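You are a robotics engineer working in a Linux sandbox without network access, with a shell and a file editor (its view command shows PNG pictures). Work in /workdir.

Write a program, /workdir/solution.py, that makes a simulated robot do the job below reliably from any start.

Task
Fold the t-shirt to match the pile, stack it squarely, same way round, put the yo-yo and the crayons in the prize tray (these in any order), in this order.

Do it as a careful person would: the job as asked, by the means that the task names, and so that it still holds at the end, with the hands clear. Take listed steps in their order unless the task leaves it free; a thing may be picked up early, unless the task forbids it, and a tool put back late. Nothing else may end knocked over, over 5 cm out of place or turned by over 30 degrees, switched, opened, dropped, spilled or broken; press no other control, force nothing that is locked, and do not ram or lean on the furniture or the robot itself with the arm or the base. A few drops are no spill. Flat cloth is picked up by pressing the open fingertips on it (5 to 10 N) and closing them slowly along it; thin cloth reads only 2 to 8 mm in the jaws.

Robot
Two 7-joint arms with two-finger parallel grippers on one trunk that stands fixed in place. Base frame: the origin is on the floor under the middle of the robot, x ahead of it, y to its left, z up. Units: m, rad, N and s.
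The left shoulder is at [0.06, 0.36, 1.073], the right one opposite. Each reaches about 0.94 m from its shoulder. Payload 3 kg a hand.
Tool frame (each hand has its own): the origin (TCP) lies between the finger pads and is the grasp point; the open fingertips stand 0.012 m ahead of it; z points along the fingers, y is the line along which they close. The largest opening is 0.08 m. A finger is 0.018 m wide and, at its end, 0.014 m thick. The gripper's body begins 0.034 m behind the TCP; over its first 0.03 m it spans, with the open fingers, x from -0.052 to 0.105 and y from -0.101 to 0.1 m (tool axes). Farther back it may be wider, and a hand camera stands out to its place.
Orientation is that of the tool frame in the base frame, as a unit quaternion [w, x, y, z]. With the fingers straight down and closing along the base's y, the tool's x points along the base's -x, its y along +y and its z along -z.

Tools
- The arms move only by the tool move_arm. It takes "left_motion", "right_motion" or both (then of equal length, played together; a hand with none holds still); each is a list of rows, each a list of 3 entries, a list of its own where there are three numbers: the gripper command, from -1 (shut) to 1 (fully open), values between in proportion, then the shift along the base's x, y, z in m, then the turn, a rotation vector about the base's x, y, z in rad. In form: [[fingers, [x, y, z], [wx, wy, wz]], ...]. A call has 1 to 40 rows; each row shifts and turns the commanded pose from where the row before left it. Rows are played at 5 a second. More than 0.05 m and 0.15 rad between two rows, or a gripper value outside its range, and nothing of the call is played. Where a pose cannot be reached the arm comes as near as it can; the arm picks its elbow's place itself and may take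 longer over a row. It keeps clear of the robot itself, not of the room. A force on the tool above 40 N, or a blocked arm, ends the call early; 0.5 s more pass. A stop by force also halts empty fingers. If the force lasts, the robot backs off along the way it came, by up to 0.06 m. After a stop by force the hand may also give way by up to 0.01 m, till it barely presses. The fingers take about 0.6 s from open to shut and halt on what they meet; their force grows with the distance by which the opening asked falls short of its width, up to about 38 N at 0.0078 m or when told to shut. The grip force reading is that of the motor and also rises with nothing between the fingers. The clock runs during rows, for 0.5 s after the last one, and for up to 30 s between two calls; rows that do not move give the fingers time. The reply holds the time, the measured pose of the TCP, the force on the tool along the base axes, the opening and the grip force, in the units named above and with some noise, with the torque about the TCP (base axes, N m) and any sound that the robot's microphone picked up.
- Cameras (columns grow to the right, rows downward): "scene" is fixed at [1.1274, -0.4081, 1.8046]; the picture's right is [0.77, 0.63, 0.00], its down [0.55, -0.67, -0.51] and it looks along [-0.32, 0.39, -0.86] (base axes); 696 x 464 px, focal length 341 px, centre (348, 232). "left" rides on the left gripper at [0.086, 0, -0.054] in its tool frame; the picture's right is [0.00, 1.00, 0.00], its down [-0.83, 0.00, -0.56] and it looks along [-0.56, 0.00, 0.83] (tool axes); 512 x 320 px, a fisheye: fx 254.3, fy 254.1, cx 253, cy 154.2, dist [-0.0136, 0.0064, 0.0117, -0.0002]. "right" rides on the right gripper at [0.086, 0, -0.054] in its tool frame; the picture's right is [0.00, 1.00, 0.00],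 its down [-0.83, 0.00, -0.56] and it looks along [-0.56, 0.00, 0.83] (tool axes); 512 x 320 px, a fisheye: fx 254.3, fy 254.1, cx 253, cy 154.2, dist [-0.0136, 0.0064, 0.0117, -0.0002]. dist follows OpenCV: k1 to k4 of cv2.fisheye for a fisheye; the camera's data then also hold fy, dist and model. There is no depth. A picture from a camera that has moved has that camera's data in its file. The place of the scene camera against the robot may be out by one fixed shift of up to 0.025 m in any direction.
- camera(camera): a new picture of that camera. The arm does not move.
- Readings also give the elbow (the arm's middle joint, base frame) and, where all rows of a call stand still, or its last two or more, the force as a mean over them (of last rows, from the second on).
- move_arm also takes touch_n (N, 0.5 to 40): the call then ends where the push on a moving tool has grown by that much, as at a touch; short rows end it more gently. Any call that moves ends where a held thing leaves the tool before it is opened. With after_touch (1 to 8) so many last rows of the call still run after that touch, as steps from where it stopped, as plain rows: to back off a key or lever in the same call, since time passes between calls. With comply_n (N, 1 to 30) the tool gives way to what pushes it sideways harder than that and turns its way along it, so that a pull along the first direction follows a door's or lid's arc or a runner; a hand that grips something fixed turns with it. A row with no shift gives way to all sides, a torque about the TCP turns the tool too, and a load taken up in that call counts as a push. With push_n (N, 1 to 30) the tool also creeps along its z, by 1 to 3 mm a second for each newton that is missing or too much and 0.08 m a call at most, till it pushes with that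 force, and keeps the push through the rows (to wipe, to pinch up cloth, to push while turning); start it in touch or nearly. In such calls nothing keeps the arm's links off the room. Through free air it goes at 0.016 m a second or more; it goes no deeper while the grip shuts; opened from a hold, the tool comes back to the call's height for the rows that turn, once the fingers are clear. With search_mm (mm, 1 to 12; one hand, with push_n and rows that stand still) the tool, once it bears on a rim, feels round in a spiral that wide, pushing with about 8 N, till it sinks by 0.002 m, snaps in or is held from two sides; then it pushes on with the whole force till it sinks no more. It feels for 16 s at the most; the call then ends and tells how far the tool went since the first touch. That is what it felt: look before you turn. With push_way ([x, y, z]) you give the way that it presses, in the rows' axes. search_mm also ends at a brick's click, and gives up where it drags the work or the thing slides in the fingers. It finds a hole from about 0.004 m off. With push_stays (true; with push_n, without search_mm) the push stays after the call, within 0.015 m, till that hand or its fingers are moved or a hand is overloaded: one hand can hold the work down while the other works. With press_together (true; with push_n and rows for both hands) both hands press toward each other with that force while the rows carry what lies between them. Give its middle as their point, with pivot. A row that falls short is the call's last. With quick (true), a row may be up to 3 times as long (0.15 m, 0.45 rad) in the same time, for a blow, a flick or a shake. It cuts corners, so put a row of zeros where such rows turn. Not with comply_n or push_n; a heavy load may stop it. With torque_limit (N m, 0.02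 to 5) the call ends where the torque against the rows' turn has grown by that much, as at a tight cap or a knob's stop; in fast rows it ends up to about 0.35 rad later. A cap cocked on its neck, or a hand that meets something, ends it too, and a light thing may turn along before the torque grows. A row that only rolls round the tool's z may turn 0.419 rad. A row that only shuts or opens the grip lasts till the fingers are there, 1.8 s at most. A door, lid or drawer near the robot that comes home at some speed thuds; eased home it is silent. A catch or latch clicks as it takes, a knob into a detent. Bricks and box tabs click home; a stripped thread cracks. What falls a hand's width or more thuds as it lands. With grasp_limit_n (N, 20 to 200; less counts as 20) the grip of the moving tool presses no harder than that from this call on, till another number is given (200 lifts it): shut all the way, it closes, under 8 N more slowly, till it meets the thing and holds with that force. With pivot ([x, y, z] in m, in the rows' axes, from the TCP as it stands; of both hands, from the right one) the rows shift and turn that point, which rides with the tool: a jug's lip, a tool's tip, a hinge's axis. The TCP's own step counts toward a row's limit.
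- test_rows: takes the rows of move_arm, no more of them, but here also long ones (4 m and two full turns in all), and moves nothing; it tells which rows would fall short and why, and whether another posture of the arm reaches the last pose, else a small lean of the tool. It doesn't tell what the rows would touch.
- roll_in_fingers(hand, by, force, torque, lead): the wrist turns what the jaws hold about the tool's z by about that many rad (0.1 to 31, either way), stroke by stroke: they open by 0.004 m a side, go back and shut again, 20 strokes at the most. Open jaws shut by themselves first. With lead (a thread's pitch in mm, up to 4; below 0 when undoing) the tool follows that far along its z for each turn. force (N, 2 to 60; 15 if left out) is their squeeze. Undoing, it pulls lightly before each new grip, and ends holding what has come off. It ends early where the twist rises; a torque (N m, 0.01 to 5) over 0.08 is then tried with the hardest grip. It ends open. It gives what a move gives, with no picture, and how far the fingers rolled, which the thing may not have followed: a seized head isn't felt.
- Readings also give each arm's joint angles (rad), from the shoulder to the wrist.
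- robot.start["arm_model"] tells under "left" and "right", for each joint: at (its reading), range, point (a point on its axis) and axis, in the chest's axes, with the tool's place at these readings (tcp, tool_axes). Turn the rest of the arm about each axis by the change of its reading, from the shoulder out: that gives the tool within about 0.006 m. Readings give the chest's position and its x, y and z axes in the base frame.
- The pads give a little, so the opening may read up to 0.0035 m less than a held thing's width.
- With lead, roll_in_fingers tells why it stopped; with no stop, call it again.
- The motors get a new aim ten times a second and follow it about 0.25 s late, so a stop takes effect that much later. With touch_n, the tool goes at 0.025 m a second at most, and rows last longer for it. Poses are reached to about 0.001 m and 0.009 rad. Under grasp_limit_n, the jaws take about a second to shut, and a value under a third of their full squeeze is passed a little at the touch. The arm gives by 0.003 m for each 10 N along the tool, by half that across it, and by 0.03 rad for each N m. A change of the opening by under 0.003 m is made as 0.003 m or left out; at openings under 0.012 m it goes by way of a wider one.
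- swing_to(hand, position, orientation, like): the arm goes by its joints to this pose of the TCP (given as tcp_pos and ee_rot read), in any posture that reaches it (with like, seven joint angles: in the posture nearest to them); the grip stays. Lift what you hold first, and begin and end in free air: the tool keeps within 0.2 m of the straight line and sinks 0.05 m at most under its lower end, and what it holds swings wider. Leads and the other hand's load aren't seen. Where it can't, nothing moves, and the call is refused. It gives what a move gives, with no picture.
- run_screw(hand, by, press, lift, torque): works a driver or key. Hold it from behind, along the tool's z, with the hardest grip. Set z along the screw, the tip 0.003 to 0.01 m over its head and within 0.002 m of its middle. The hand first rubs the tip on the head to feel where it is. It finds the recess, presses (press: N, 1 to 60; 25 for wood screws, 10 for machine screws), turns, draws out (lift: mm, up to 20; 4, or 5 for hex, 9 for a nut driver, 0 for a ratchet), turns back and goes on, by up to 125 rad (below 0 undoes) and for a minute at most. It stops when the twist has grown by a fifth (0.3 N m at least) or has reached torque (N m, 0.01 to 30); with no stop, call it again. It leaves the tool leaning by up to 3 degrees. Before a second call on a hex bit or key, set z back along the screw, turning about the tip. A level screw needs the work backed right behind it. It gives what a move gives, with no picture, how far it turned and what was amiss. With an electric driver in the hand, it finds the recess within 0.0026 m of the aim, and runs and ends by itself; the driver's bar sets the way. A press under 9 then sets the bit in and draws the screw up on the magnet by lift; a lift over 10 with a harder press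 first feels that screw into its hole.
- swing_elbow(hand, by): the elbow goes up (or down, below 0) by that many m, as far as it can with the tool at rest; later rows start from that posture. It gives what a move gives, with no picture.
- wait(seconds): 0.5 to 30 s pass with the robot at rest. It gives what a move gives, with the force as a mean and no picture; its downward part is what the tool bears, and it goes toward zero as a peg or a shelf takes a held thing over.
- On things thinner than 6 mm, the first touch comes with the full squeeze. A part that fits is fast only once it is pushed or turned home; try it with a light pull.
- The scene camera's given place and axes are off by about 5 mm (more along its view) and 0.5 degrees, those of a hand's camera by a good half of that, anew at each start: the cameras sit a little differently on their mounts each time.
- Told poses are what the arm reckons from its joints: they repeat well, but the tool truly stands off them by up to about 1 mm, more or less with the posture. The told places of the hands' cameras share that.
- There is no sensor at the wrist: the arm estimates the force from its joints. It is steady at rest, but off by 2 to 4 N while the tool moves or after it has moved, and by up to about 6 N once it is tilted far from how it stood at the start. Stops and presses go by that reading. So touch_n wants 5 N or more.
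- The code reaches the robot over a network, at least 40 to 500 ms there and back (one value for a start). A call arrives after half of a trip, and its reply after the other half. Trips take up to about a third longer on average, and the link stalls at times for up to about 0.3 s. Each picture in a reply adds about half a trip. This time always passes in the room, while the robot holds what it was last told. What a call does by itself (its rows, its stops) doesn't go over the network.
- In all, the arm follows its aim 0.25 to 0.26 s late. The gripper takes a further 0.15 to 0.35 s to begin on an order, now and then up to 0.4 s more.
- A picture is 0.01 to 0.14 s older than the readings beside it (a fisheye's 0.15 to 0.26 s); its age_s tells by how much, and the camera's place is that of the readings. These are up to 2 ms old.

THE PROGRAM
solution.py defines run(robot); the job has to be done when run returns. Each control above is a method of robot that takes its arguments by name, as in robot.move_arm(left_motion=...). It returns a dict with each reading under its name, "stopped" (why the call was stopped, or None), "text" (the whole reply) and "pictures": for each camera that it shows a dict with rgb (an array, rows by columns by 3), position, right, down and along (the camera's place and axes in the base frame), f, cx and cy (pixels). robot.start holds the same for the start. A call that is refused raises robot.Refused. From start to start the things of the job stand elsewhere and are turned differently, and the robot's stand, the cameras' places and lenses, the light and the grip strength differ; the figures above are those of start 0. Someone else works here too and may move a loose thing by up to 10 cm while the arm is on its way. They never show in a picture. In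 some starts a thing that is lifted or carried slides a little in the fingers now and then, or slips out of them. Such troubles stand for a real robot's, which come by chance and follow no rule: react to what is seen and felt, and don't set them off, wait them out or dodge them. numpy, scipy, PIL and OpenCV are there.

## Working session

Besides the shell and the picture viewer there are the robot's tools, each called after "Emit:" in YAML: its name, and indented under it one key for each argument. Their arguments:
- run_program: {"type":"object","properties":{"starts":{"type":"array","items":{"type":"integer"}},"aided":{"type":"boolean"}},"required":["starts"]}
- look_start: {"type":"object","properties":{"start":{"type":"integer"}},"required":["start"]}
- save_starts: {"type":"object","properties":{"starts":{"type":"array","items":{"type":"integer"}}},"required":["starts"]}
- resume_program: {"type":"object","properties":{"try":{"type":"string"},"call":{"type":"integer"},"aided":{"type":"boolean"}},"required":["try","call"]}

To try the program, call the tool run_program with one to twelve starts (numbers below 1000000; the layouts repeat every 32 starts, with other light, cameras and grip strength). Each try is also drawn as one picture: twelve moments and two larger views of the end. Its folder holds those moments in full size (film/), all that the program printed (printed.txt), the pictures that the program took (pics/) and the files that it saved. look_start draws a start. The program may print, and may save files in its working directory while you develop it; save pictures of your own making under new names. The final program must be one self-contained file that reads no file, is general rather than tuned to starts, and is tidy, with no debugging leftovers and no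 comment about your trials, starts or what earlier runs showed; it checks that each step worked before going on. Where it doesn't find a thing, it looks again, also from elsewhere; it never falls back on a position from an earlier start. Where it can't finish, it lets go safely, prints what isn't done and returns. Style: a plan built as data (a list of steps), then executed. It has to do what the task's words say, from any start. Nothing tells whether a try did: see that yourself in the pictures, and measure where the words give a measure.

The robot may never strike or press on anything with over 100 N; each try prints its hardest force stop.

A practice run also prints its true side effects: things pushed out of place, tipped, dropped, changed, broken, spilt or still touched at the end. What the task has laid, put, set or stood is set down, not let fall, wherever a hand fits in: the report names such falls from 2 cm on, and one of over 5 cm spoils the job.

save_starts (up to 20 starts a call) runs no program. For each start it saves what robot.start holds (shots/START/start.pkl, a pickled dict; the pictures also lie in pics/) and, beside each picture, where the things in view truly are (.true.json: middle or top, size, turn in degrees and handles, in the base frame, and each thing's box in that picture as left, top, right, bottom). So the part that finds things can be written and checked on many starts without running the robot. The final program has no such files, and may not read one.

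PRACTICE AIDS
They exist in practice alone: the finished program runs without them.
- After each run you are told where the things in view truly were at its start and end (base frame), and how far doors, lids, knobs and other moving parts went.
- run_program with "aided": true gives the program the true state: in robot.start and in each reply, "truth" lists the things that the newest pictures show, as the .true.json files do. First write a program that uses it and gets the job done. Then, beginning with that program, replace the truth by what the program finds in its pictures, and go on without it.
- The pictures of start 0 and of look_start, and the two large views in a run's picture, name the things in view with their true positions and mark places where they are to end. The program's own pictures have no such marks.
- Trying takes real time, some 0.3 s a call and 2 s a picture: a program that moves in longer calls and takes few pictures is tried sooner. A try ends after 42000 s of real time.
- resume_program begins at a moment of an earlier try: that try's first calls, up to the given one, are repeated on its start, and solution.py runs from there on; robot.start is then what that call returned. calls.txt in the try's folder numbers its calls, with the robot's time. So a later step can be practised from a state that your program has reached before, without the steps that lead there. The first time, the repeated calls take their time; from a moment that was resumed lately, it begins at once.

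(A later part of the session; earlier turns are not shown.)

```bash
cd /workdir; cat src/b_vision.py src/d_table.py
```

```text
# ---------------------------------------------------------------- maps of the table, seen from above

CELL = 0.0025
ORIGIN = np.array([-0.2, -1.2])
GRID = ORIGIN + CELL * np.stack(np.meshgrid(np.arange(600), np.arange(960), indexing='ij'), -1)


def sample(field, points):
    cells = np.clip(np.rint((np.asarray(points)[..., :2] - ORIGIN) / CELL), 0, np.array(field.shape) - 1).astype(int)
    return field[cells[..., 0], cells[..., 1]]


def depth(mask):
    """The distance to the mask's edge: above 0 inside, below 0 outside."""
    inner, outer = (cv2.distanceTransform(np.uint8(m), cv2.DIST_L2, 5) for m in (mask, ~mask))
    return CELL * np.clip(inner - outer, -1000, 1000)


def opened(mask, radius):
    return depth(depth(mask) > radius) >= -radius


def blobs(mask, least_area):
    """The mask's connected parts, largest first."""
    labels, _ = ndimage.label(mask)
    areas = np.bincount(labels.ravel())[1:] * CELL ** 2
    return [labels == i + 1 for i in np.argsort(-areas) if areas[i] >= least_area]


def hull(mask):
    corners = cv2.convexHull(cv2.findNonZero(np.uint8(mask)))
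    return cv2.fillConvexPoly(np.zeros(mask.shape, np.uint8), corners, 1) > 0


def outline_of(mask):
    """Points 5 mm apart round a blob, counter-clockwise."""
    contours, _ = cv2.findContours(np.uint8(mask), cv2.RETR_EXTERNAL, cv2.CHAIN_APPROX_NONE)
    points = ORIGIN + CELL * max(contours, key=len)[:, 0, ::-1]
    points = ndimage.gaussian_filter1d(points, 1.0, axis=0, mode='wrap')
    run = np.r_[0, np.cumsum(length(np.diff(points, axis=0)))]
    return np.stack([np.interp(np.arange(0, run[-1], 0.005), run, column) for column in points.T], -1)


class Picture:
    """A hand camera's picture, taken with open jaws, as two tints: how green and how warm each pixel is."""

    def __init__(self, shot):
        self.rgb = shot['rgb']  #dbg
        self.camera = {key: np.asarray(value, float) for key, value in shot.items()
                       if key in ('position', 'right', 'down', 'along', 'f', 'fy', 'cx', 'cy', 'dist')}
        self.position = self.camera['position']
        red, green, blue = cv2.split(np.log(cv2.GaussianBlur(np.float32(shot['rgb']), (0, 0), 0.8) + 4))
        tints = np.dstack([green - (red + blue) / 2, red - blue])
        rows, columns = np.indices(red.shape)
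        across, down = np.abs(columns - shot['cx']) / shot['f'], (rows - shot['cy']) / shot['f']
        white_of_fingers = np.median(tints[(np.abs(across - 0.49) < 0.04) & (np.abs(down - 0.45) < 0.03)], 0)
        gripper = (down > 0.48) | ((down > 0.15) & (across > 0.28) & (across < 0.45 + down))
        vignette = np.hypot(across, down) > 1.0
        balanced = tints - np.clip(white_of_fingers, [-0.02, -0.15], [0.03, 0.15])
        self.tints = np.float32(np.dstack([balanced, ~gripper & ~vignette]))

    def pixels(self, points):
        c = self.camera
        x, y, z = ((points - self.position) @ c[axis] for axis in ('right', 'down', 'along'))
        off_axis = np.hypot(x, y) + 1e-9
        angle = np.minimum(np.arctan2(off_axis, z), 1.5)
        scale = angle * np.polyval(np.r_[c['dist'][::-1], 1], angle ** 2) / off_axis
        return np.float32(c['cx'] + c['f'] * scale * x), np.float32(c['cy'] + c['fy'] * scale * y)

    def from_above(self, z, grid=GRID):
        """What the picture shows at each place of the grid, taking all of it to lie at height z."""
        green, warm, clear = cv2.split(cv2.remap(self.tints, *self.pixels(at_height(grid, z)), cv2.INTER_LINEAR))
        kinds = {'table': (green > 0.06) & (np.abs(warm) < 0.35),
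                 'cloth': (warm > 0.65) & (green > -0.17),
                 'yo-yo': (warm > 0.6) & (green < -0.28),
                 'crayons': (warm < -0.4) & (green > -0.17),
                 'tray': (warm < 0.1) & (green < -0.17),
                 'seen': True}
        return {kind: mask & (clear > 0.99) for kind, mask in kinds.items()}


def height_where_views_agree(pictures, kind, heights, grid):
    """The height of a flat thing: that at which two pictures put it in the same place."""
    def mismatch(z):
        a, b = (picture.from_above(z, grid) for picture in pictures)
        both = a['seen'] & b['seen']
        return (((a[kind] ^ b[kind]) & both).sum() + 1) / (((a[kind] | b[kind]) & both).sum() + 1)
    return min(heights, key=mismatch)


def lettering(blob, view):
    """The places of the white print inside a blob of cloth."""
    return GRID[(depth(blob) > 0.008) & view['seen'] & ~view['cloth'] & ~view['table'] & ~view['yo-yo']]


# ---------------------------------------------------------------- the shirt's pattern
# Its axes: x runs from the hem toward the collar, with the neck at 0; y is the distance from the middle line.

HALF_PATTERN = np.array([[-0.468, 0.170], [-0.193, 0.172], [-0.202, 0.212], [-0.118, 0.264],
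                         [-0.044, 0.148], [-0.009, 0.066], [0.005, 0.058], [-0.008, 0.015]])
HEM, ARMPIT, CUFF, SLEEVE, SHOULDER_END, NECK_SIDE = HALF_PATTERN[:6]
PRINT_MIDDLE, WAIST = np.array([-0.16, 0.0]), (HEM[0] + NECK_SIDE[0]) / 2
PATTERN = along_edges(np.vstack([HALF_PATTERN * [1, -1], HALF_PATTERN[::-1]]), 0.005)
PATTERN_EDGES = edge_directions(PATTERN)
EDGE_WEIGHT = 0.015


@dataclass
class Corner:
    """A corner of an outline. Its sharpness runs from 0 (none) over 0.7 (square) to 1."""
    index: int
    place: np.ndarray
    pointing: np.ndarray
    sharpness: float

    @property
    def grip(self):
        return self.place - self.pointing * np.interp(self.sharpness, (0.75, 0.95), (0.02, 0.035))


def corners_of(outline, trusted):
    pointing = (unit(outline - np.roll(outline, 7, 0)) + unit(outline - np.roll(outline, -7, 0))) / 2
    sharpness = (pointing * turned(edge_directions(outline, 7), -np.pi / 2)).sum(1)
    peaks = (sharpness == ndimage.maximum_filter1d(sharpness, 9, mode='wrap')) & (sharpness > 0.1) & trusted
    return [Corner(i, outline[i], unit(pointing[i]), sharpness[i]) for i in np.flatnonzero(peaks)]


class Shirt:
    """The shirt as it lies: its outline, and the flat pattern laid over it where the two agree best."""

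    def __init__(self, blob, view, hidden):
        self.blob, self.middle = blob, GRID[blob].mean(0)
        self.outline = outline_of(blob)
        self.true_edge = sample(depth(hidden), self.outline) < -0.008
        self.points, self.edges = self.outline[self.true_edge], edge_directions(self.outline)[self.true_edge]
        self.tree = cKDTree(np.hstack([self.points, EDGE_WEIGHT * self.edges]))
        self.corners, self.letters = corners_of(self.outline, self.true_edge), lettering(blob, view)
        self.face_up = len(self.letters) * CELL ** 2 > 0.0008
        self.neck, self.angle = max((self.refined(*guess) for guess in self.guesses()), key=lambda fit: self.merit(*fit))
        self.gaps = self.matches(self.neck, self.angle)[0]
        self.recognised = self.merit(self.neck, self.angle) > 0.55

    def guesses(self):
        """Each pair of parallel bits of outline and pattern votes for a place of the neck."""
        found = []
        for angle in np.radians(np.arange(0, 360, 5)):
            seen, own = np.nonzero(self.edges @ turned(PATTERN_EDGES, angle).T > 0.98)
            necks = self.points[seen] - turned(PATTERN, angle)[own] - self.middle
            votes = ndimage.gaussian_filter(np.histogram2d(*necks.T, 100, [[-0.5, 0.5]] * 2)[0], 1.0)
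            best = np.array(np.unravel_index(votes.argmax(), votes.shape))
            found.append((votes.max(), self.middle + best * 0.01 - 0.495, angle))
        return [guess[1:] for guess in sorted(found, key=lambda guess: -guess[0])[:24]]

    def matches(self, neck, angle):
        return self.tree.query(np.hstack([neck + turned(PATTERN, angle), EDGE_WEIGHT * turned(PATTERN_EDGES, angle)]))

    def refined(self, neck, angle):
        for tolerance in (0.025, 0.02, 0.015, 0.015, 0.012, 0.012):
            gaps, nearest = self.matches(neck, angle)
            arms, normals = turned(PATTERN, angle), turned(PATTERN_EDGES, angle + np.pi / 2)
            weights = np.exp(-(gaps / tolerance) ** 2 / 2)
            errors = ((self.points[nearest] - neck - arms) * normals).sum(1)
            slopes = np.c_[normals, (turned(arms, np.pi / 2) * normals).sum(1)]
            step = np.linalg.solve(slopes.T * weights @ slopes + np.diag([1, 1, 0.05]), slopes.T @ (weights * errors))
            neck, angle = neck + step[:2], angle + step[2]
        return neck, wrap(angle)

    def merit(self, neck, angle):
        """The length of outline that agrees, less what speaks against this fit."""
        agreed = np.exp(-(self.matches(neck, angle)[0] / 0.009) ** 2 / 2).sum()
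        polygon = np.float32(PATTERN[::3])
        astray = sum(cv2.pointPolygonTest(polygon, p.tolist(), True) < -0.025 for p in turned(self.points - neck, -angle))
        misprint = length(neck + turned(PRINT_MIDDLE, angle) - self.letters.mean(0)) if self.face_up else 0
        return 0.005 * (agreed - 0.5 * astray) - 3 * max(0, misprint - 0.04)

    def place(self, points):
        return self.neck + turned(points, self.angle)

    def inside(self, place, margin=0.012):
        """The nearest place that lies at least that far within the cloth."""
        places = GRID[depth(self.blob) >= margin]
        return place if length(places - place).min() < CELL else places[length(places - place).argmin()]

    def flatness(self, point, reach=0.06):
        """The share of the pattern's edge round that point which the outline shows."""
        return np.mean(self.gaps[length(PATTERN - point) < reach] < 0.02)

    def corner_at(self, point, within):
        """The outline's corner that best stands for that corner of the pattern, if there is one."""
        near = [c for c in self.corners if c.sharpness > 0.4 and length(c.place - self.place(point)) < within]
        return min(near, key=lambda c: length(c.place - self.place(point)) - 0.05 * c.sharpness, default=None)

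    def spot(self, point):
        """Where a point of the pattern lies, going by the outline next to it."""
        near, neck = length(PATTERN - point) < 0.07, self.neck
        for _ in range(4):
            gaps, nearest = self.matches(neck, self.angle)
            normals, weights = turned(PATTERN_EDGES, self.angle + np.pi / 2), near * np.exp(-(gaps / 0.025) ** 2)
            errors = ((self.points[nearest] - neck - turned(PATTERN, self.angle)) * normals).sum(1)
            neck = neck + np.linalg.solve(normals.T * weights @ normals + 3 * np.eye(2), normals.T @ (weights * errors))
        return neck + turned(point, self.angle)


# ---------------------------------------------------------------- what is on the table

TOYS = ('crayons', 'yo-yo')
HEIGHT = {'yo-yo': 0.032, 'crayons': 0.02, 'tray': 0.03}
LEAST_AREA = {'yo-yo': 0.0012, 'crayons': 0.0015, 'tray': 0.01, 'cloth': 0.012}


def things_in(view, kind, region):
    """The blobs of one kind within a region, with their prints and highlights filled in."""
    mask = view[kind] & region
    if kind != 'cloth':
        mask = ~opened(~mask, 0.015)
    return blobs(opened(ndimage.binary_fill_holes(mask), 1.5 * CELL), LEAST_AREA[kind])


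def wholly_seen(blob, view):
    return view['seen'][depth(blob) > -0.008].all()


def gripper_skin(gap):
    """Points on the fingers and on the gripper's body, in the tool's axes."""
    fingers = product((-0.011, 0.011), np.outer((1, -1), (gap / 2, gap / 2 + 0.016)).ravel(), (FINGERTIP,))
    body = product(np.linspace(-0.052, 0.105, 12), np.linspace(-0.1, 0.1, 11), (-0.034, -0.1))
    return np.array([*fingers, *body])


class Table:
    """The table top and the things on it, from pictures taken high above it."""

    def __init__(self, pictures, z):
        self.z = z
        views = [picture.from_above(z) for picture in pictures]
        bare = np.any([part for view in views for part in blobs(opened(view['table'], 0.01), 0.1)[:1]], 0)
        if not np.any(bare):
            raise Trouble('no table in sight')
        self.top = hull(bare)
        self.things = {}
        for picture in pictures:
            self.note(picture, picture.from_above(z + 0.02))
        known = np.any([view[kind] for view in views for kind in LEAST_AREA], 0)
        unknown = self.top & ~bare & ~known & np.any([view['seen'] for view in views], 0)
        self.fixtures = np.any([np.zeros_like(bare), *blobs(opened(unknown, 0.025), 0.015)], 0)
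        self.from_edge, self.from_fixtures = depth(self.top), -depth(self.fixtures)
        self.pile_height = 0.06

    def note(self, picture, view):
        """Keeps, for each thing, the sighting from most nearly above it."""
        found = {kind: blob for kind in HEIGHT for blob in things_in(view, kind, self.top)[:1]}
        for blob in things_in(view, 'cloth', self.top)[:2]:
            square = blob.sum() * CELL ** 2 > 0.85 * Box.around(GRID[blob]).size.prod()
            found['pile' if square else 'shirt'] = blob
        for name, blob in found.items():
            box = Box.around(GRID[blob])
            box.slant = length(box.centre - picture.position[:2]) + (not wholly_seen(blob, view))
            if name not in self.things or box.slant < self.things[name].slant:
                self.things[name] = box

    def room(self, points, ignore=()):
        """How far each point is from the table's edge and from the things on it."""
        gaps = [box.outside(points) - 0.02 * (name == 'pile') for name, box in self.things.items() if name != 'shirt' and name not in ignore]
        return np.min([sample(self.from_edge, points), sample(self.from_fixtures, points), *gaps], 0)

    def relief(self, points, ignore=()):
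        """How high things stand at each point."""
        heights = [np.clip(2 * (0.01 - sample(self.from_fixtures, points)), 0, 0.35)]
        for name, height in {**HEIGHT, 'pile': self.pile_height}.items():
            if name in self.things and name not in ignore:
                beyond = self.things[name].outside(points[..., :2])
                heights.append(height * ((beyond < 0.003) & ((beyond > -0.008) | (name != 'tray'))))
        return np.max(heights, 0)

    def clash(self, pose, gap, ignore=(), shifts=np.zeros(3)):
        """How deep the gripper would stand in things, at the pose or at each shift from it."""
        skin = gripper_skin(gap) @ tool_axes(pose).T + pose[:3] + shifts[..., None, :]
        heights = self.relief(skin, ignore)
        return np.max((self.z + heights - skin[..., 2]) * (heights > 0), -1, initial=0)

    def best_site(self, cloth, holds, angles, near, ignore=(), leave=None):
        """Where a piece of work fits: the cloth's points on free table, each hold (hand, point, reach) within reach.

        Returns the misfit, and the place and angle of the work's axes. The angles come in order of preference."""
        origins = GRID[::6, ::6][self.from_edge[::6, ::6] > -0.1]
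        sites = []
        for angle in angles:
            cramped = np.maximum(0.025 - self.room(origins[:, None] + turned(cloth, angle), ignore), 0)
            misfit = cramped.max(1) + 60 * cramped.max(1) ** 2 + 3 * cramped.mean(1)
            misfit += 0.02 * length(origins + turned(cloth.mean(0), angle) - near) + 0.02 * abs(angle - angles[0])
            if leave:
                misfit += 0.5 * np.maximum(0.04 - leave.outside(origins[:, None] + turned(cloth, angle)).min(1), 0)
            for hand, point, reach in holds:
                places = origins + turned(point, angle)
                spare = reach_to_spare(hand, places, reach)
                misfit += 5 * np.maximum(0.01 - spare, 0) + 0.15 * np.maximum(0.07 - spare, 0)
                misfit += 2 * np.maximum(0.08 - sample(self.from_fixtures, places), 0) * (reach != RAISED_REACH)
            sites.append((misfit.min(), origins[misfit.argmin()], angle))
        return min(sites, key=lambda site: site[0])


def angles_about(angle, play, step=0.15):
    return angle + np.array(sorted(np.arange(-round(play / step), round(play / step) + 1) * step, key=abs))
```

```bash
cd /workdir; cat src/e_work.py src/f_fold.py
```

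```text
# ---------------------------------------------------------------- looking and handling

PINCH_GAP, PINCH_FORCE = 0.035, 25
HELD_WIDTH, LAYER = 0.0008, 0.0011
SWING_ROWS = 6
# A lift, per waypoint: its share of the way across and of the way up.
LIFT = np.array([[0, 0], [0.02, 0.25], [0.2, 0.65], [0.45, 0.9], [0.7, 1.0]])
# A lay keeps the hanging cloth slanting, so that its lower edge trails. Per waypoint: the way still to go and the
# height, each as a share of the hanging length plus a distance.
LAY = np.array([[1.0, 0.035, 1.0, 0.03], [0.74, 0.012, 0.87, 0.012], [0.37, 0.012, 0.58, 0.012],
                [0.09, 0.012, 0.24, 0.014], [0.0, 0.006, 0.0, 0.045], [0.0, 0.0, 0.0, 0.022]])


@dataclass
class Grip:
    """The line along which a hand's jaws close, and its route from there as rows of [x, y, height, turn]."""
    closing: np.ndarray
    route: np.ndarray


def pinch_height(layers):
    return FINGERTIP + (layers - 1) * LAYER


def fingertip_drop(tilt):
    """How far the lowest edge of the fingertips is below the tool's centre."""
    return FINGERTIP * np.cos(tilt) + 0.007 * abs(np.sin(tilt))


def descent(hanging, under_hand):
    """A lay's waypoints as (way to go, height), given the length of all that hangs and of the part under this hand."""
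    heights = LAY[:, 2] * hanging + LAY[:, 3]
    to_go, marks = (LAY[:, ::2] * under_hand + LAY[:, 1::2])[::-1].T
    return np.c_[np.interp(heights, marks, to_go) + np.maximum(heights - marks[-1], 0), heights]


def lay_routes(places, goals, descents, direction, turn=None, layers=2, base=0.0):
    """Routes that lift the cloth till it hangs free and lay it out in the given direction, trailing behind the hands."""
    places, goals = np.array(places), np.array(goals)
    if turn is None:
        turn = wrap(bearing(goals[0] - goals[1]) - bearing(places[0] - places[1]))
    lays = np.array([[np.r_[goal - direction * back, base + up, turn] for back, up in waypoints]
                     for goal, waypoints in zip(goals, descents)])
    before, after, low = places.mean(0), lays[:, 0, :2].mean(0), pinch_height(layers)

    def lifted(place, top, across, up):
        offset = (1 - across) * (place - before) + across * turned(top[:2] - after, -turn)
        return np.r_[before + across * (after - before) + turned(offset, across * turn), low + up * (top[2] - low), across * turn]
    return [np.array([*(lifted(place, lay[0], *shares) for shares in LIFT), *lay]) for place, lay in zip(places, lays)]


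class Worker:
    def __init__(self, robot):
        self.arms, self.table = Arms(robot), None

    # ---- looking

    def look(self, target, distance, hand=None):
        """A picture from above the target. Unless a hand is named, the nearer one looks and the other makes room."""
        target = at_height(target, self.table.z)
        goals = {}
        if hand is None:
            hand = 'left' if target[1] > 0 else 'right'
            goals[OTHER[hand]] = ASIDE[OTHER[hand]]
        goals[hand] = viewing_pose(hand, target, distance)
        self.arms.gap[hand] = WIDE_OPEN
        self.arms.travel(goals, self.table.z + 0.14)
        return self.arms.picture(hand)

    def survey(self):
        self.arms.travel(LOOKOUT, 1.15)
        pictures = [self.arms.picture(hand) for hand in SIDE]
        z = height_where_views_agree(pictures, 'table', np.arange(0.55, 0.95, 0.005), GRID[::4, ::4])
        self.table = Table(pictures, z)
        extent = Box.around(GRID[self.table.top]).facing(0)
        for ahead, aside in ((0.1, 0.22), (-0.15, 0.3), (0.25, 0.1)):
            for side in SIDE.values():
                pictures.append(self.look(extent.place(extent.size * [ahead, aside * side]), 0.6))
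            self.table = Table(pictures, z)
            missing = {'shirt', 'pile', *HEIGHT} - set(self.table.things)
            log('survey', z, self.table.things)  #dbg
            if not missing:
                return
        raise Trouble('not found: ' + ', '.join(sorted(missing)))

    def feel_height(self, place, guess):
        """Touches down with shut fingers and returns the height of what they met."""
        hand = max(SIDE, key=lambda h: reach_to_spare(h, place, UPRIGHT_REACH))
        above = pose_at(hand, at_height(place, guess + FINGERTIP + 0.03), bearing(place - SHOULDER[hand][:2]), level=True)
        self.arms.travel({**ASIDE, hand: above}, guess + 0.14)
        if not self.arms.touch_down(hand, 0.1):
            raise Trouble('felt nothing to touch')
        pose = self.arms.pose(hand)
        self.arms.move({hand: above})
        return pose[2] - fingertip_drop(length(pose[4:]))

    def feel_table(self):
        places = GRID[::8, ::8].reshape(-1, 2)
        spare = np.max([reach_to_spare(hand, places, UPRIGHT_REACH) for hand in SIDE], 0)
        room = np.minimum(self.table.room(places), self.table.things['shirt'].outside(places))
        self.table.z = self.feel_height(places[np.minimum(spare, room).argmax()], self.table.z)
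        log('table z', self.table.z)  #dbg

    def shirt_in(self, picture):
        table = self.table
        view = picture.from_above(table.z + 0.004)
        eye = picture.position
        toward_eye = (eye[:2] - GRID) * table.pile_height / (eye[2] - table.z)
        pile = np.minimum(*(table.things['pile'].outside(places) for places in (GRID, GRID + toward_eye))) < 0.012
        region = (table.from_edge > -0.05) & ~pile
        found = things_in(view, 'cloth', region)
        if not found:
            return None
        shirt = Shirt(found[0], view, ~view['seen'] | ~region)
        table.things['shirt'] = Box.around(shirt.outline)
        draw(self, picture, shirt)  #dbg
        return shirt

    def see_shirt(self):
        target = self.table.things['shirt'].centre
        for _ in range(3):
            shirt = self.shirt_in(self.look(target, 0.6))
            if shirt and length(self.table.things['shirt'].centre - target) < (0.15 if shirt.true_edge.all() else 0.03):
                break
            target = self.table.things['shirt'].centre if shirt else GRID[self.table.top].mean(0)
        if not shirt:
            raise Trouble('the shirt is not in sight')
        return shirt

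    # ---- handling cloth

    def postures(self, hand, grip):
        """Each way in which a hand could follow its route, as (cost, poses, room taken)."""
        choices = [(abs(skew), yaw, tilt) for skew in angles_about(0, 1.5, 0.37) for tilt in (0, 0.4, -0.4, -0.7)
                   for yaw in yaws_for(hand, grip.route[0], turned(grip.closing, skew))]
        low = [0, len(grip.route) - 1]
        if not self.arms.gap[hand]:
            choices, low = [(0, self.arms.pose(hand)[3], 0)], low[1:]
        for cost, yaw, tilt in choices:
            path = np.array([pose_at(hand, [x, y, self.table.z + z], yaw + turn, tilt * way(yaw + turn), i in low)
                             for i, (x, y, z, turn) in enumerate(grip.route)])
            twist = np.abs(path[:, 3] - middle_yaw(hand, path)).max()
            cost += 0.1 * twist + 20 * max(0, twist - YAW_PLAY) + 0.5 * length(path[0, 4:]) + 0.1 * abs(tilt)
            cost += 150 * overstretch(hand, path[:, :3], path[:, 4:]).max()
            DBG and log('     ', hand, round(yaw, 2), tilt, round(twist, 2), overstretch(hand, path[:, :3], path[:, 4:]).max(), [self.table.clash(pose, PINCH_GAP) for pose in path[[0, -1]]], cost)  #dbg
            path[0, 2] += fingertip_drop(length(path[0, 4:])) - FINGERTIP
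            yield cost + 100 * sum(self.table.clash(pose, PINCH_GAP) for pose in path[low]), path, hand_balls(path)

    def plan_paths(self, options, most_cost=2.5):
        """The poses for the best of the options (each a grip for one hand or both) that the arms can carry out."""
        plans = []
        for grips in options:
            for picks in product(*([p for p in self.postures(hand, grip) if p[0] < most_cost] for hand, grip in grips.items())):
                costs, paths, balls = zip(*picks)
                plans.append((sum(costs) + (12 * crowding(*balls) if len(picks) == 2 else 0), dict(zip(grips, paths))))
                plans[-1] += (costs,)  #dbg
        plans.sort(key=lambda plan: plan[0])
        log('   path cost', [(round(p[0], 2), *np.round(p[2], 2).tolist()) for p in plans[:1]]); plans = [p[:2] for p in plans]  #dbg
        for _, paths in plans[:30]:
            if self.arms.shortfall(paths) < 0.004:
                return paths
        raise Trouble('the cloth is out of reach')

    def pinch(self, paths, gap=PINCH_GAP):
        """The free hands press their open fingertips on the cloth where their paths begin, and shut them."""
        arms = self.arms
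        poses = {hand: path[0] for hand, path in paths.items() if arms.gap[hand]}
        arms.gap.update(dict.fromkeys(poses, gap))
        idle = {hand: pose for hand, pose in ASIDE.items() if hand not in paths}
        arms.travel({**idle, **{hand: shifted(hand, pose, [0, 0, 0.05]) for hand, pose in poses.items()}}, self.table.z + 0.14)
        arms.move(poses, speed=0.05, ease=2)
        arms.jaws(poses, 0, grasp_limit_n=PINCH_FORCE)
        self.check_held(poses)

    def check_held(self, hands):
        for hand in hands:
            if self.arms.width(hand) < HELD_WIDTH:
                raise Trouble(f'the {hand} hand holds no cloth')

    def let_go(self, hands, stroke=(0, 0)):
        """Opens the jaws a little and strokes the pinched pleat over as they leave."""
        self.arms.jaws(hands, max(map(self.arms.width, hands)) + 0.02)
        poses = {hand: self.arms.pose(hand) for hand in hands}
        self.arms.move({hand: [shifted(hand, pose, at_height(stroke, up)) for up in (0.006, 0.05)]
                        for hand, pose in poses.items()}, speed=0.12)

    def lift_and_lay(self, paths, taut=False):
        arms, top = self.arms, len(LIFT)
        arms.move({hand: path[1:top + 1] for hand, path in paths.items()}, ease=SWING_ROWS)
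        self.check_held(paths)
        if taut:
            stretch = self.pull_taut()
            paths = {hand: [shifted(hand, pose, stretch[hand]) for pose in path] for hand, path in paths.items()}
        snap(self)  #dbg
        arms.move({hand: path[top + 1:] for hand, path in paths.items()}, ease=SWING_ROWS - 1)
        self.check_held(paths)

    def pull_taut(self):
        """The hands draw apart till they feel the cloth between them. Returns the shifts that leave it just straight."""
        poses = {hand: self.arms.pose(hand) for hand in SIDE}
        outward = {hand: side * at_height(unit((poses['left'] - poses['right'])[:2]), 0) for hand, side in SIDE.items()}
        self.arms.move({hand: shifted(hand, poses[hand], 0.02 * outward[hand]) for hand in SIDE}, speed=0.01, touch_n=5)
        log('   taut', [round(length((self.arms.pose(h) - poses[h])[:3]), 4) for h in SIDE])  #dbg
        return {hand: (self.arms.pose(hand) - poses[hand])[:3] - 0.003 * outward[hand] for hand in SIDE}


def snap(w):  #dbg
    p = w.arms.robot.camera(camera='scene')['pictures']['scene']; w.arms.calls += 1; w.arms.shots += 1; cv2.imwrite('s%03d.png' % w.arms.shots, p['rgb'][..., ::-1])  #dbg
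def draw(w, picture, shirt=None, marks=(), z=0.004, centre=None, size=(300, 240), tag=''):  #dbg
    im = cv2.remap(np.ascontiguousarray(picture.rgb[..., ::-1]), *picture.pixels(at_height(GRID, w.table.z + z)), cv2.INTER_LINEAR)  #dbg
    px = lambda p: tuple(np.rint((p - ORIGIN) / CELL).astype(int)[::-1].tolist())  #dbg
    if shirt:  #dbg
        centre = w.table.things['shirt'].centre; tag += ' %.2f' % shirt.merit(shirt.neck, shirt.angle)  #dbg
        for p, g in list(zip(shirt.place(PATTERN), shirt.gaps))[::2]: cv2.circle(im, px(p), 0, (255, 0, 0) if g < 0.018 else (0, 0, 255), -1)  #dbg
    for p in marks: cv2.circle(im, px(p), 0, (255, 255, 255), -1)  #dbg
    im = cv2.getRectSubPix(im, size, tuple(map(float, px(centre))))[::-1, ::-1].copy()  #dbg
    cv2.putText(im, tag, (2, size[1] - 4), 0, 0.4, (0, 255, 255), 1); cv2.imwrite('o%03d.png' % w.arms.shots, im)  #dbg
# ---------------------------------------------------------------- spreading and folding the shirt

INSET = 0.018


def shoulder_point(y):
    """The pattern's place just inside the shoulder seam at that distance from the middle line."""
    return np.array([np.interp(abs(y), *np.array([NECK_SIDE, SHOULDER_END]).T[::-1]) - INSET, y])


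class Folder(Worker):
    def table_axis(self):
        return Box.around(GRID[self.table.top]).facing(np.pi / 2).angle

    def draw_out(self, shirt):
        """Lifts the heap by a corner and lays it out long. The hand keeps hold; returns it and the way it went."""
        def promise(corner):
            """The shirt's own corners stick out far and are about square; those on the near side are seen best."""
            spare = min(0, max(reach_to_spare(hand, corner.grip) for hand in SIDE), self.table.room(corner.grip))
            offset = corner.place - shirt.middle
            return length(offset) - 0.1 * offset[0] - 0.15 * abs(corner.sharpness - 0.7) + 10 * spare
        corner = max(shirt.corners, key=promise)
        hand = 'right' if reach_to_spare('right', corner.grip) > min(0.02, reach_to_spare('left', corner.grip)) else 'left'
        hanging = length(SLEEVE - HEM * [1, -1]) - 0.01
        cloth = covering(np.array([[0, 0], [-0.3, 0.1], [-hanging, 0.08], [-hanging, -0.08], [-0.3, -0.1]]))
        holds = [(hand, [0, 0], LEANING_REACH), (hand, [-hanging - 0.035, 0], UPRIGHT_REACH),
                 (OTHER[hand], [0.08 - hanging, 0.08], UPRIGHT_REACH), (OTHER[hand], [0.08 - hanging, -0.08], UPRIGHT_REACH)]
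        heading = self.table_axis() + np.pi * (hand == 'right')
        misfit, goal, heading = self.table.best_site(cloth, holds, angles_about(heading, 0.6), shirt.middle)
        log('draw_out', hand, corner.grip, misfit, goal, heading)  #dbg
        twist = wrap(heading - bearing(corner.pointing)) + np.pi / 2
        route, = lay_routes([corner.grip], [goal], [descent(hanging, hanging)], way(heading), wrap(twist))
        paths = self.plan_paths([{hand: Grip(turned(corner.pointing, np.pi / 2), route[:-1])}])
        self.pinch(paths, 0.045)
        self.lift_and_lay(paths)
        return hand, way(heading)

    def plan_spread(self, places, closings, near, sleeve_hand):
        """Plans to lay the shirt out between a sleeve's tip and the opposite corner of the hem."""
        span, hanging, trail = places['left'] - places['right'], 0.37, SIDE[sleeve_hand]
        ends = {hand: np.array([0, side * (length(span) - 0.01) / 2]) for hand, side in SIDE.items()}
        cloth = covering(trail * np.array([[-0.02, 0.28], [-0.02, -0.28], [0.35, -0.1], [0.33, 0.03], [0.2, 0.22]]))
        holds = [(hand, end + [trail * back, 0], reach) for hand, end in ends.items()
                 for back, reach in ((0, LEANING_REACH), (hanging + 0.035, RAISED_REACH))]
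        misfit, origin, angle = self.table.best_site(cloth, holds, angles_about(self.table_axis() - np.pi / 2, 0.6), near)
        log('spread', length(span), misfit, origin, angle)  #dbg
        routes = lay_routes([places[hand] for hand in SIDE], origin + turned(list(ends.values()), angle), [descent(hanging, hanging)] * 2, -trail * way(angle))
        return {hand: Grip(closings[hand], route) for hand, route in zip(SIDE, routes)}

    def open_out(self, shirt):
        """Takes a corner and then the one that hangs lowest from it, and lays the shirt out between the two."""
        first, direction = self.draw_out(shirt)
        second, held = OTHER[first], self.arms.pose(first)[:2]
        shirt = self.shirt_in(self.look(held - 0.42 * direction, 0.45, second))
        if not shirt:
            raise Trouble('the shirt is not in sight')
        corner = max(shirt.corners, key=lambda c: length(c.place - held) + 0.15 * c.sharpness)
        closings = dict.fromkeys(SIDE, turned(corner.pointing, np.pi / 2))
        self.lay(self.plan_spread({first: held, second: corner.grip}, closings, shirt.middle, first))

    def lay_site(self, hands, points, near, ignore=()):
        """Where to lay the shirt that the hands hold by two points of one side, the first at the shoulder.

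        They have to reach its other side as well, and both have to reach its waist."""
        side, half = np.sign(points[0][1]), self.half_width
        cloth = covering(PATTERN[::9])
        cloth[:, 1] = side * np.minimum(side * cloth[:, 1], np.interp(cloth[:, 0], (HEM[0], 0), (HEM[1], half)))
        holds = []
        for hand, point, waist_reach in zip(hands, points, (NEAR_HAND_REACH, FAR_HAND_REACH)):
            holds += [(hand, point, UPRIGHT_REACH), (hand, [point[0], -side * half], LEANING_REACH),
                      (hand, [point[0], -side * (SLEEVE[1] + 0.035)], RAISED_REACH), (hand, [WAIST, SIDE[hand] * half], waist_reach)]
        angles = angles_about(self.table_axis() + np.pi * (hands[0] == 'right'), 0.6)
        return self.table.best_site(cloth, holds, angles, near, ignore, self.berth)

    def lay(self, grips):
        paths = self.plan_paths([grips])
        middle_line = np.mean([grip.route[len(LIFT):, :2] for grip in grips.values()], 0)
        self.pinch(paths)
        self.lift_and_lay(paths, taut=True)
        self.let_go(paths, 0.02 * unit(middle_line[-1] - middle_line[0]))
        self.table.things['shirt'].centre = middle_line.mean(0)

    def plan_flat(self, shirt, side):
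        """Plans to take a shoulder and the hem's corner below it and lay the shirt flat, face up."""
        points = np.array([shoulder_point(side * (self.half_width + 0.01)), (HEM + [0.015, -0.015]) * [1, side]])
        cloth = GRID[shirt.blob]
        away = length(cloth - shirt.place((HEM + [-0.03, 0.03]) * [1, side]))
        if away.min() > 0.14 or shirt.flatness(points[0], 0.045) < 0.5:
            return None
        places = np.array([shirt.inside(shirt.spot(points[0])), cloth[away < away.min() + 0.032].mean(0)])
        doubt = away.min() - 0.1 * shirt.flatness(SLEEVE * [1, side], 0.1)
        if not shirt.face_up:
            points, side = points * [1, -1], -side
        points[1] = points[0] + unit(points[1] - points[0]) * length(places[1] - places[0])
        above_middle = np.abs(points[:, 1]) - PINCH_GAP / 2
        descents = [descent(above + SLEEVE[1], above + edge[1]) for above, edge in zip(above_middle, (SLEEVE, HEM))]
        plans = []
        for hands in (('left', 'right'), ('right', 'left')):
            awkward = sum(10 * max(0, -reach_to_spare(hand, place)) for hand, place in zip(hands, places))
            awkward += 10 * max(0, SIDE[hands[0]] * (places[1] - places[0])[1] - 0.05)
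            if awkward < 0.5:
                misfit, neck, angle = self.lay_site(hands, points, shirt.middle)
                direction = turned([0, side], angle)
                routes = lay_routes(places, neck + turned(points, angle) - direction * PINCH_GAP / 2, descents, direction)
                grips = {hand: Grip(way(shirt.angle + np.pi / 2), route) for hand, route in zip(hands, routes)}
                plans.append((misfit + awkward + doubt, grips))
                log('plan_lay', hands, misfit, neck, wrap(angle), direction)  #dbg
        return min(plans, key=lambda plan: plan[0], default=None)

    def plan_diagonal(self, shirt, side):
        """Plans to lay the shirt out between a sleeve's tip and the opposite corner of the hem."""
        corners = [shirt.corner_at(SLEEVE * [1, side], 0.07), shirt.corner_at(HEM * [1, -side], 0.06)]
        if not all(corners):
            return None
        sleeve_hand = 'left' if corners[0].place[1] > corners[1].place[1] else 'right'
        corners = dict(zip((sleeve_hand, OTHER[sleeve_hand]), corners))
        spare = min(reach_to_spare(hand, corner.grip) for hand, corner in corners.items())
        return -spare, self.plan_spread({hand: c.grip for hand, c in corners.items()},
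                                        {hand: turned(c.pointing, np.pi / 2) for hand, c in corners.items()}, shirt.middle, sleeve_hand)

    def fold_line(self, side):
        """The two ends of a side's fold in the pattern. It runs in a little, so that the hem ends up hidden."""
        return np.array([shoulder_point(side * self.half_width), [HEM[0] + INSET, side * (self.half_width - 0.007)]])

    def lies_flat(self, shirt):
        ends = np.array([self.fold_line(side) for side in (1, -1)])
        spare = max(min(reach_to_spare(hand, shirt.place(ends[:, 0])).min(), reach_to_spare(OTHER[hand], shirt.place(ends[:, 1])).min())
                    for hand in SIDE)
        log('   flat?', shirt.face_up, spare, shirt.flatness(HEM * [1, 0], 0.11), shirt.flatness(0 * HEM, 0.1), [shirt.flatness(SLEEVE * [1, side], 0.1) for side in (1, -1)])  #dbg
        return (shirt.recognised and shirt.face_up and spare > 0 and shirt.flatness(HEM * [1, 0], 0.11) > 0.75
                and shirt.flatness(np.zeros(2), 0.1) > 0.7)

    def lay_flat(self):
        for _ in range(7):
            shirt = self.see_shirt()
            if self.lies_flat(shirt):
                return shirt
            for planner in (self.plan_flat, self.plan_diagonal) if shirt.recognised else ():
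                plans = [plan for side in (1, -1) if (plan := planner(shirt, side)) and plan[0] < 0.6]
                if plans:
                    log('DO', planner.__name__)  #dbg
                    self.lay(min(plans, key=lambda plan: plan[0])[1])
                    break
            else:
                self.open_out(shirt)
        raise Trouble('the shirt would not lie flat')

    def fold_under(self, shirt, side):
        """Lifts one side by its fold line till the rest of it hangs, and lays it back so that this trails underneath."""
        line, outward = self.fold_line(side), turned([0, side], shirt.angle)
        outline = turned(shirt.outline - shirt.neck, -shirt.angle)
        hem = outline[outline[:, 0] < HEM[0] + 0.04]
        gathered = np.clip(HEM[1] - (side * hem[:, 1]).max(), 0, 0.03)
        at_hem = hem[length(hem - [HEM[0] - 0.02, line[1, 1] - side * gathered / 2]).argmin()] + [INSET, 0]
        places = [shirt.inside(shirt.spot(line[0])), shirt.inside(shirt.place(at_hem))]
        line[:, 0] = turned(places - shirt.neck, -shirt.angle)[:, 0]
        sleeve_out = (side * outline[:, 1]).max() > HEM[1] + 0.025
        back, up, share = (self.high_tuck if sleeve_out else self.low_tuck).T
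        grips = []
        for place, goal, end in zip(places, shirt.place(line) - 0.012 * outward, (1, -1)):
            taut = self.stretch * end * np.minimum(up / 0.07, 1) * share
            track = place + np.outer(share, goal - place) - np.outer(back, outward) + np.outer(taut, way(shirt.angle))
            grips.append(Grip(outward, np.c_[track, np.maximum(up, pinch_height(2)), 0 * up]))
        log('fold_under', side, sleeve_out, gathered, turned(places - shirt.neck, -shirt.angle).ravel())  #dbg
        paths = self.plan_paths([dict(zip(SIDE, grips)), dict(zip(SIDE, grips[::-1]))])
        self.pinch(paths)
        top = up.argmax() + 1
        for part in (slice(1, top), slice(top, None)):
            self.arms.move({hand: path[part] for hand, path in paths.items()}, speed=0.16, ease=3)
            self.check_held(paths)
            part.start == 1 and snap(self)  #dbg
        self.let_go(paths, 0.02 * outward)
```

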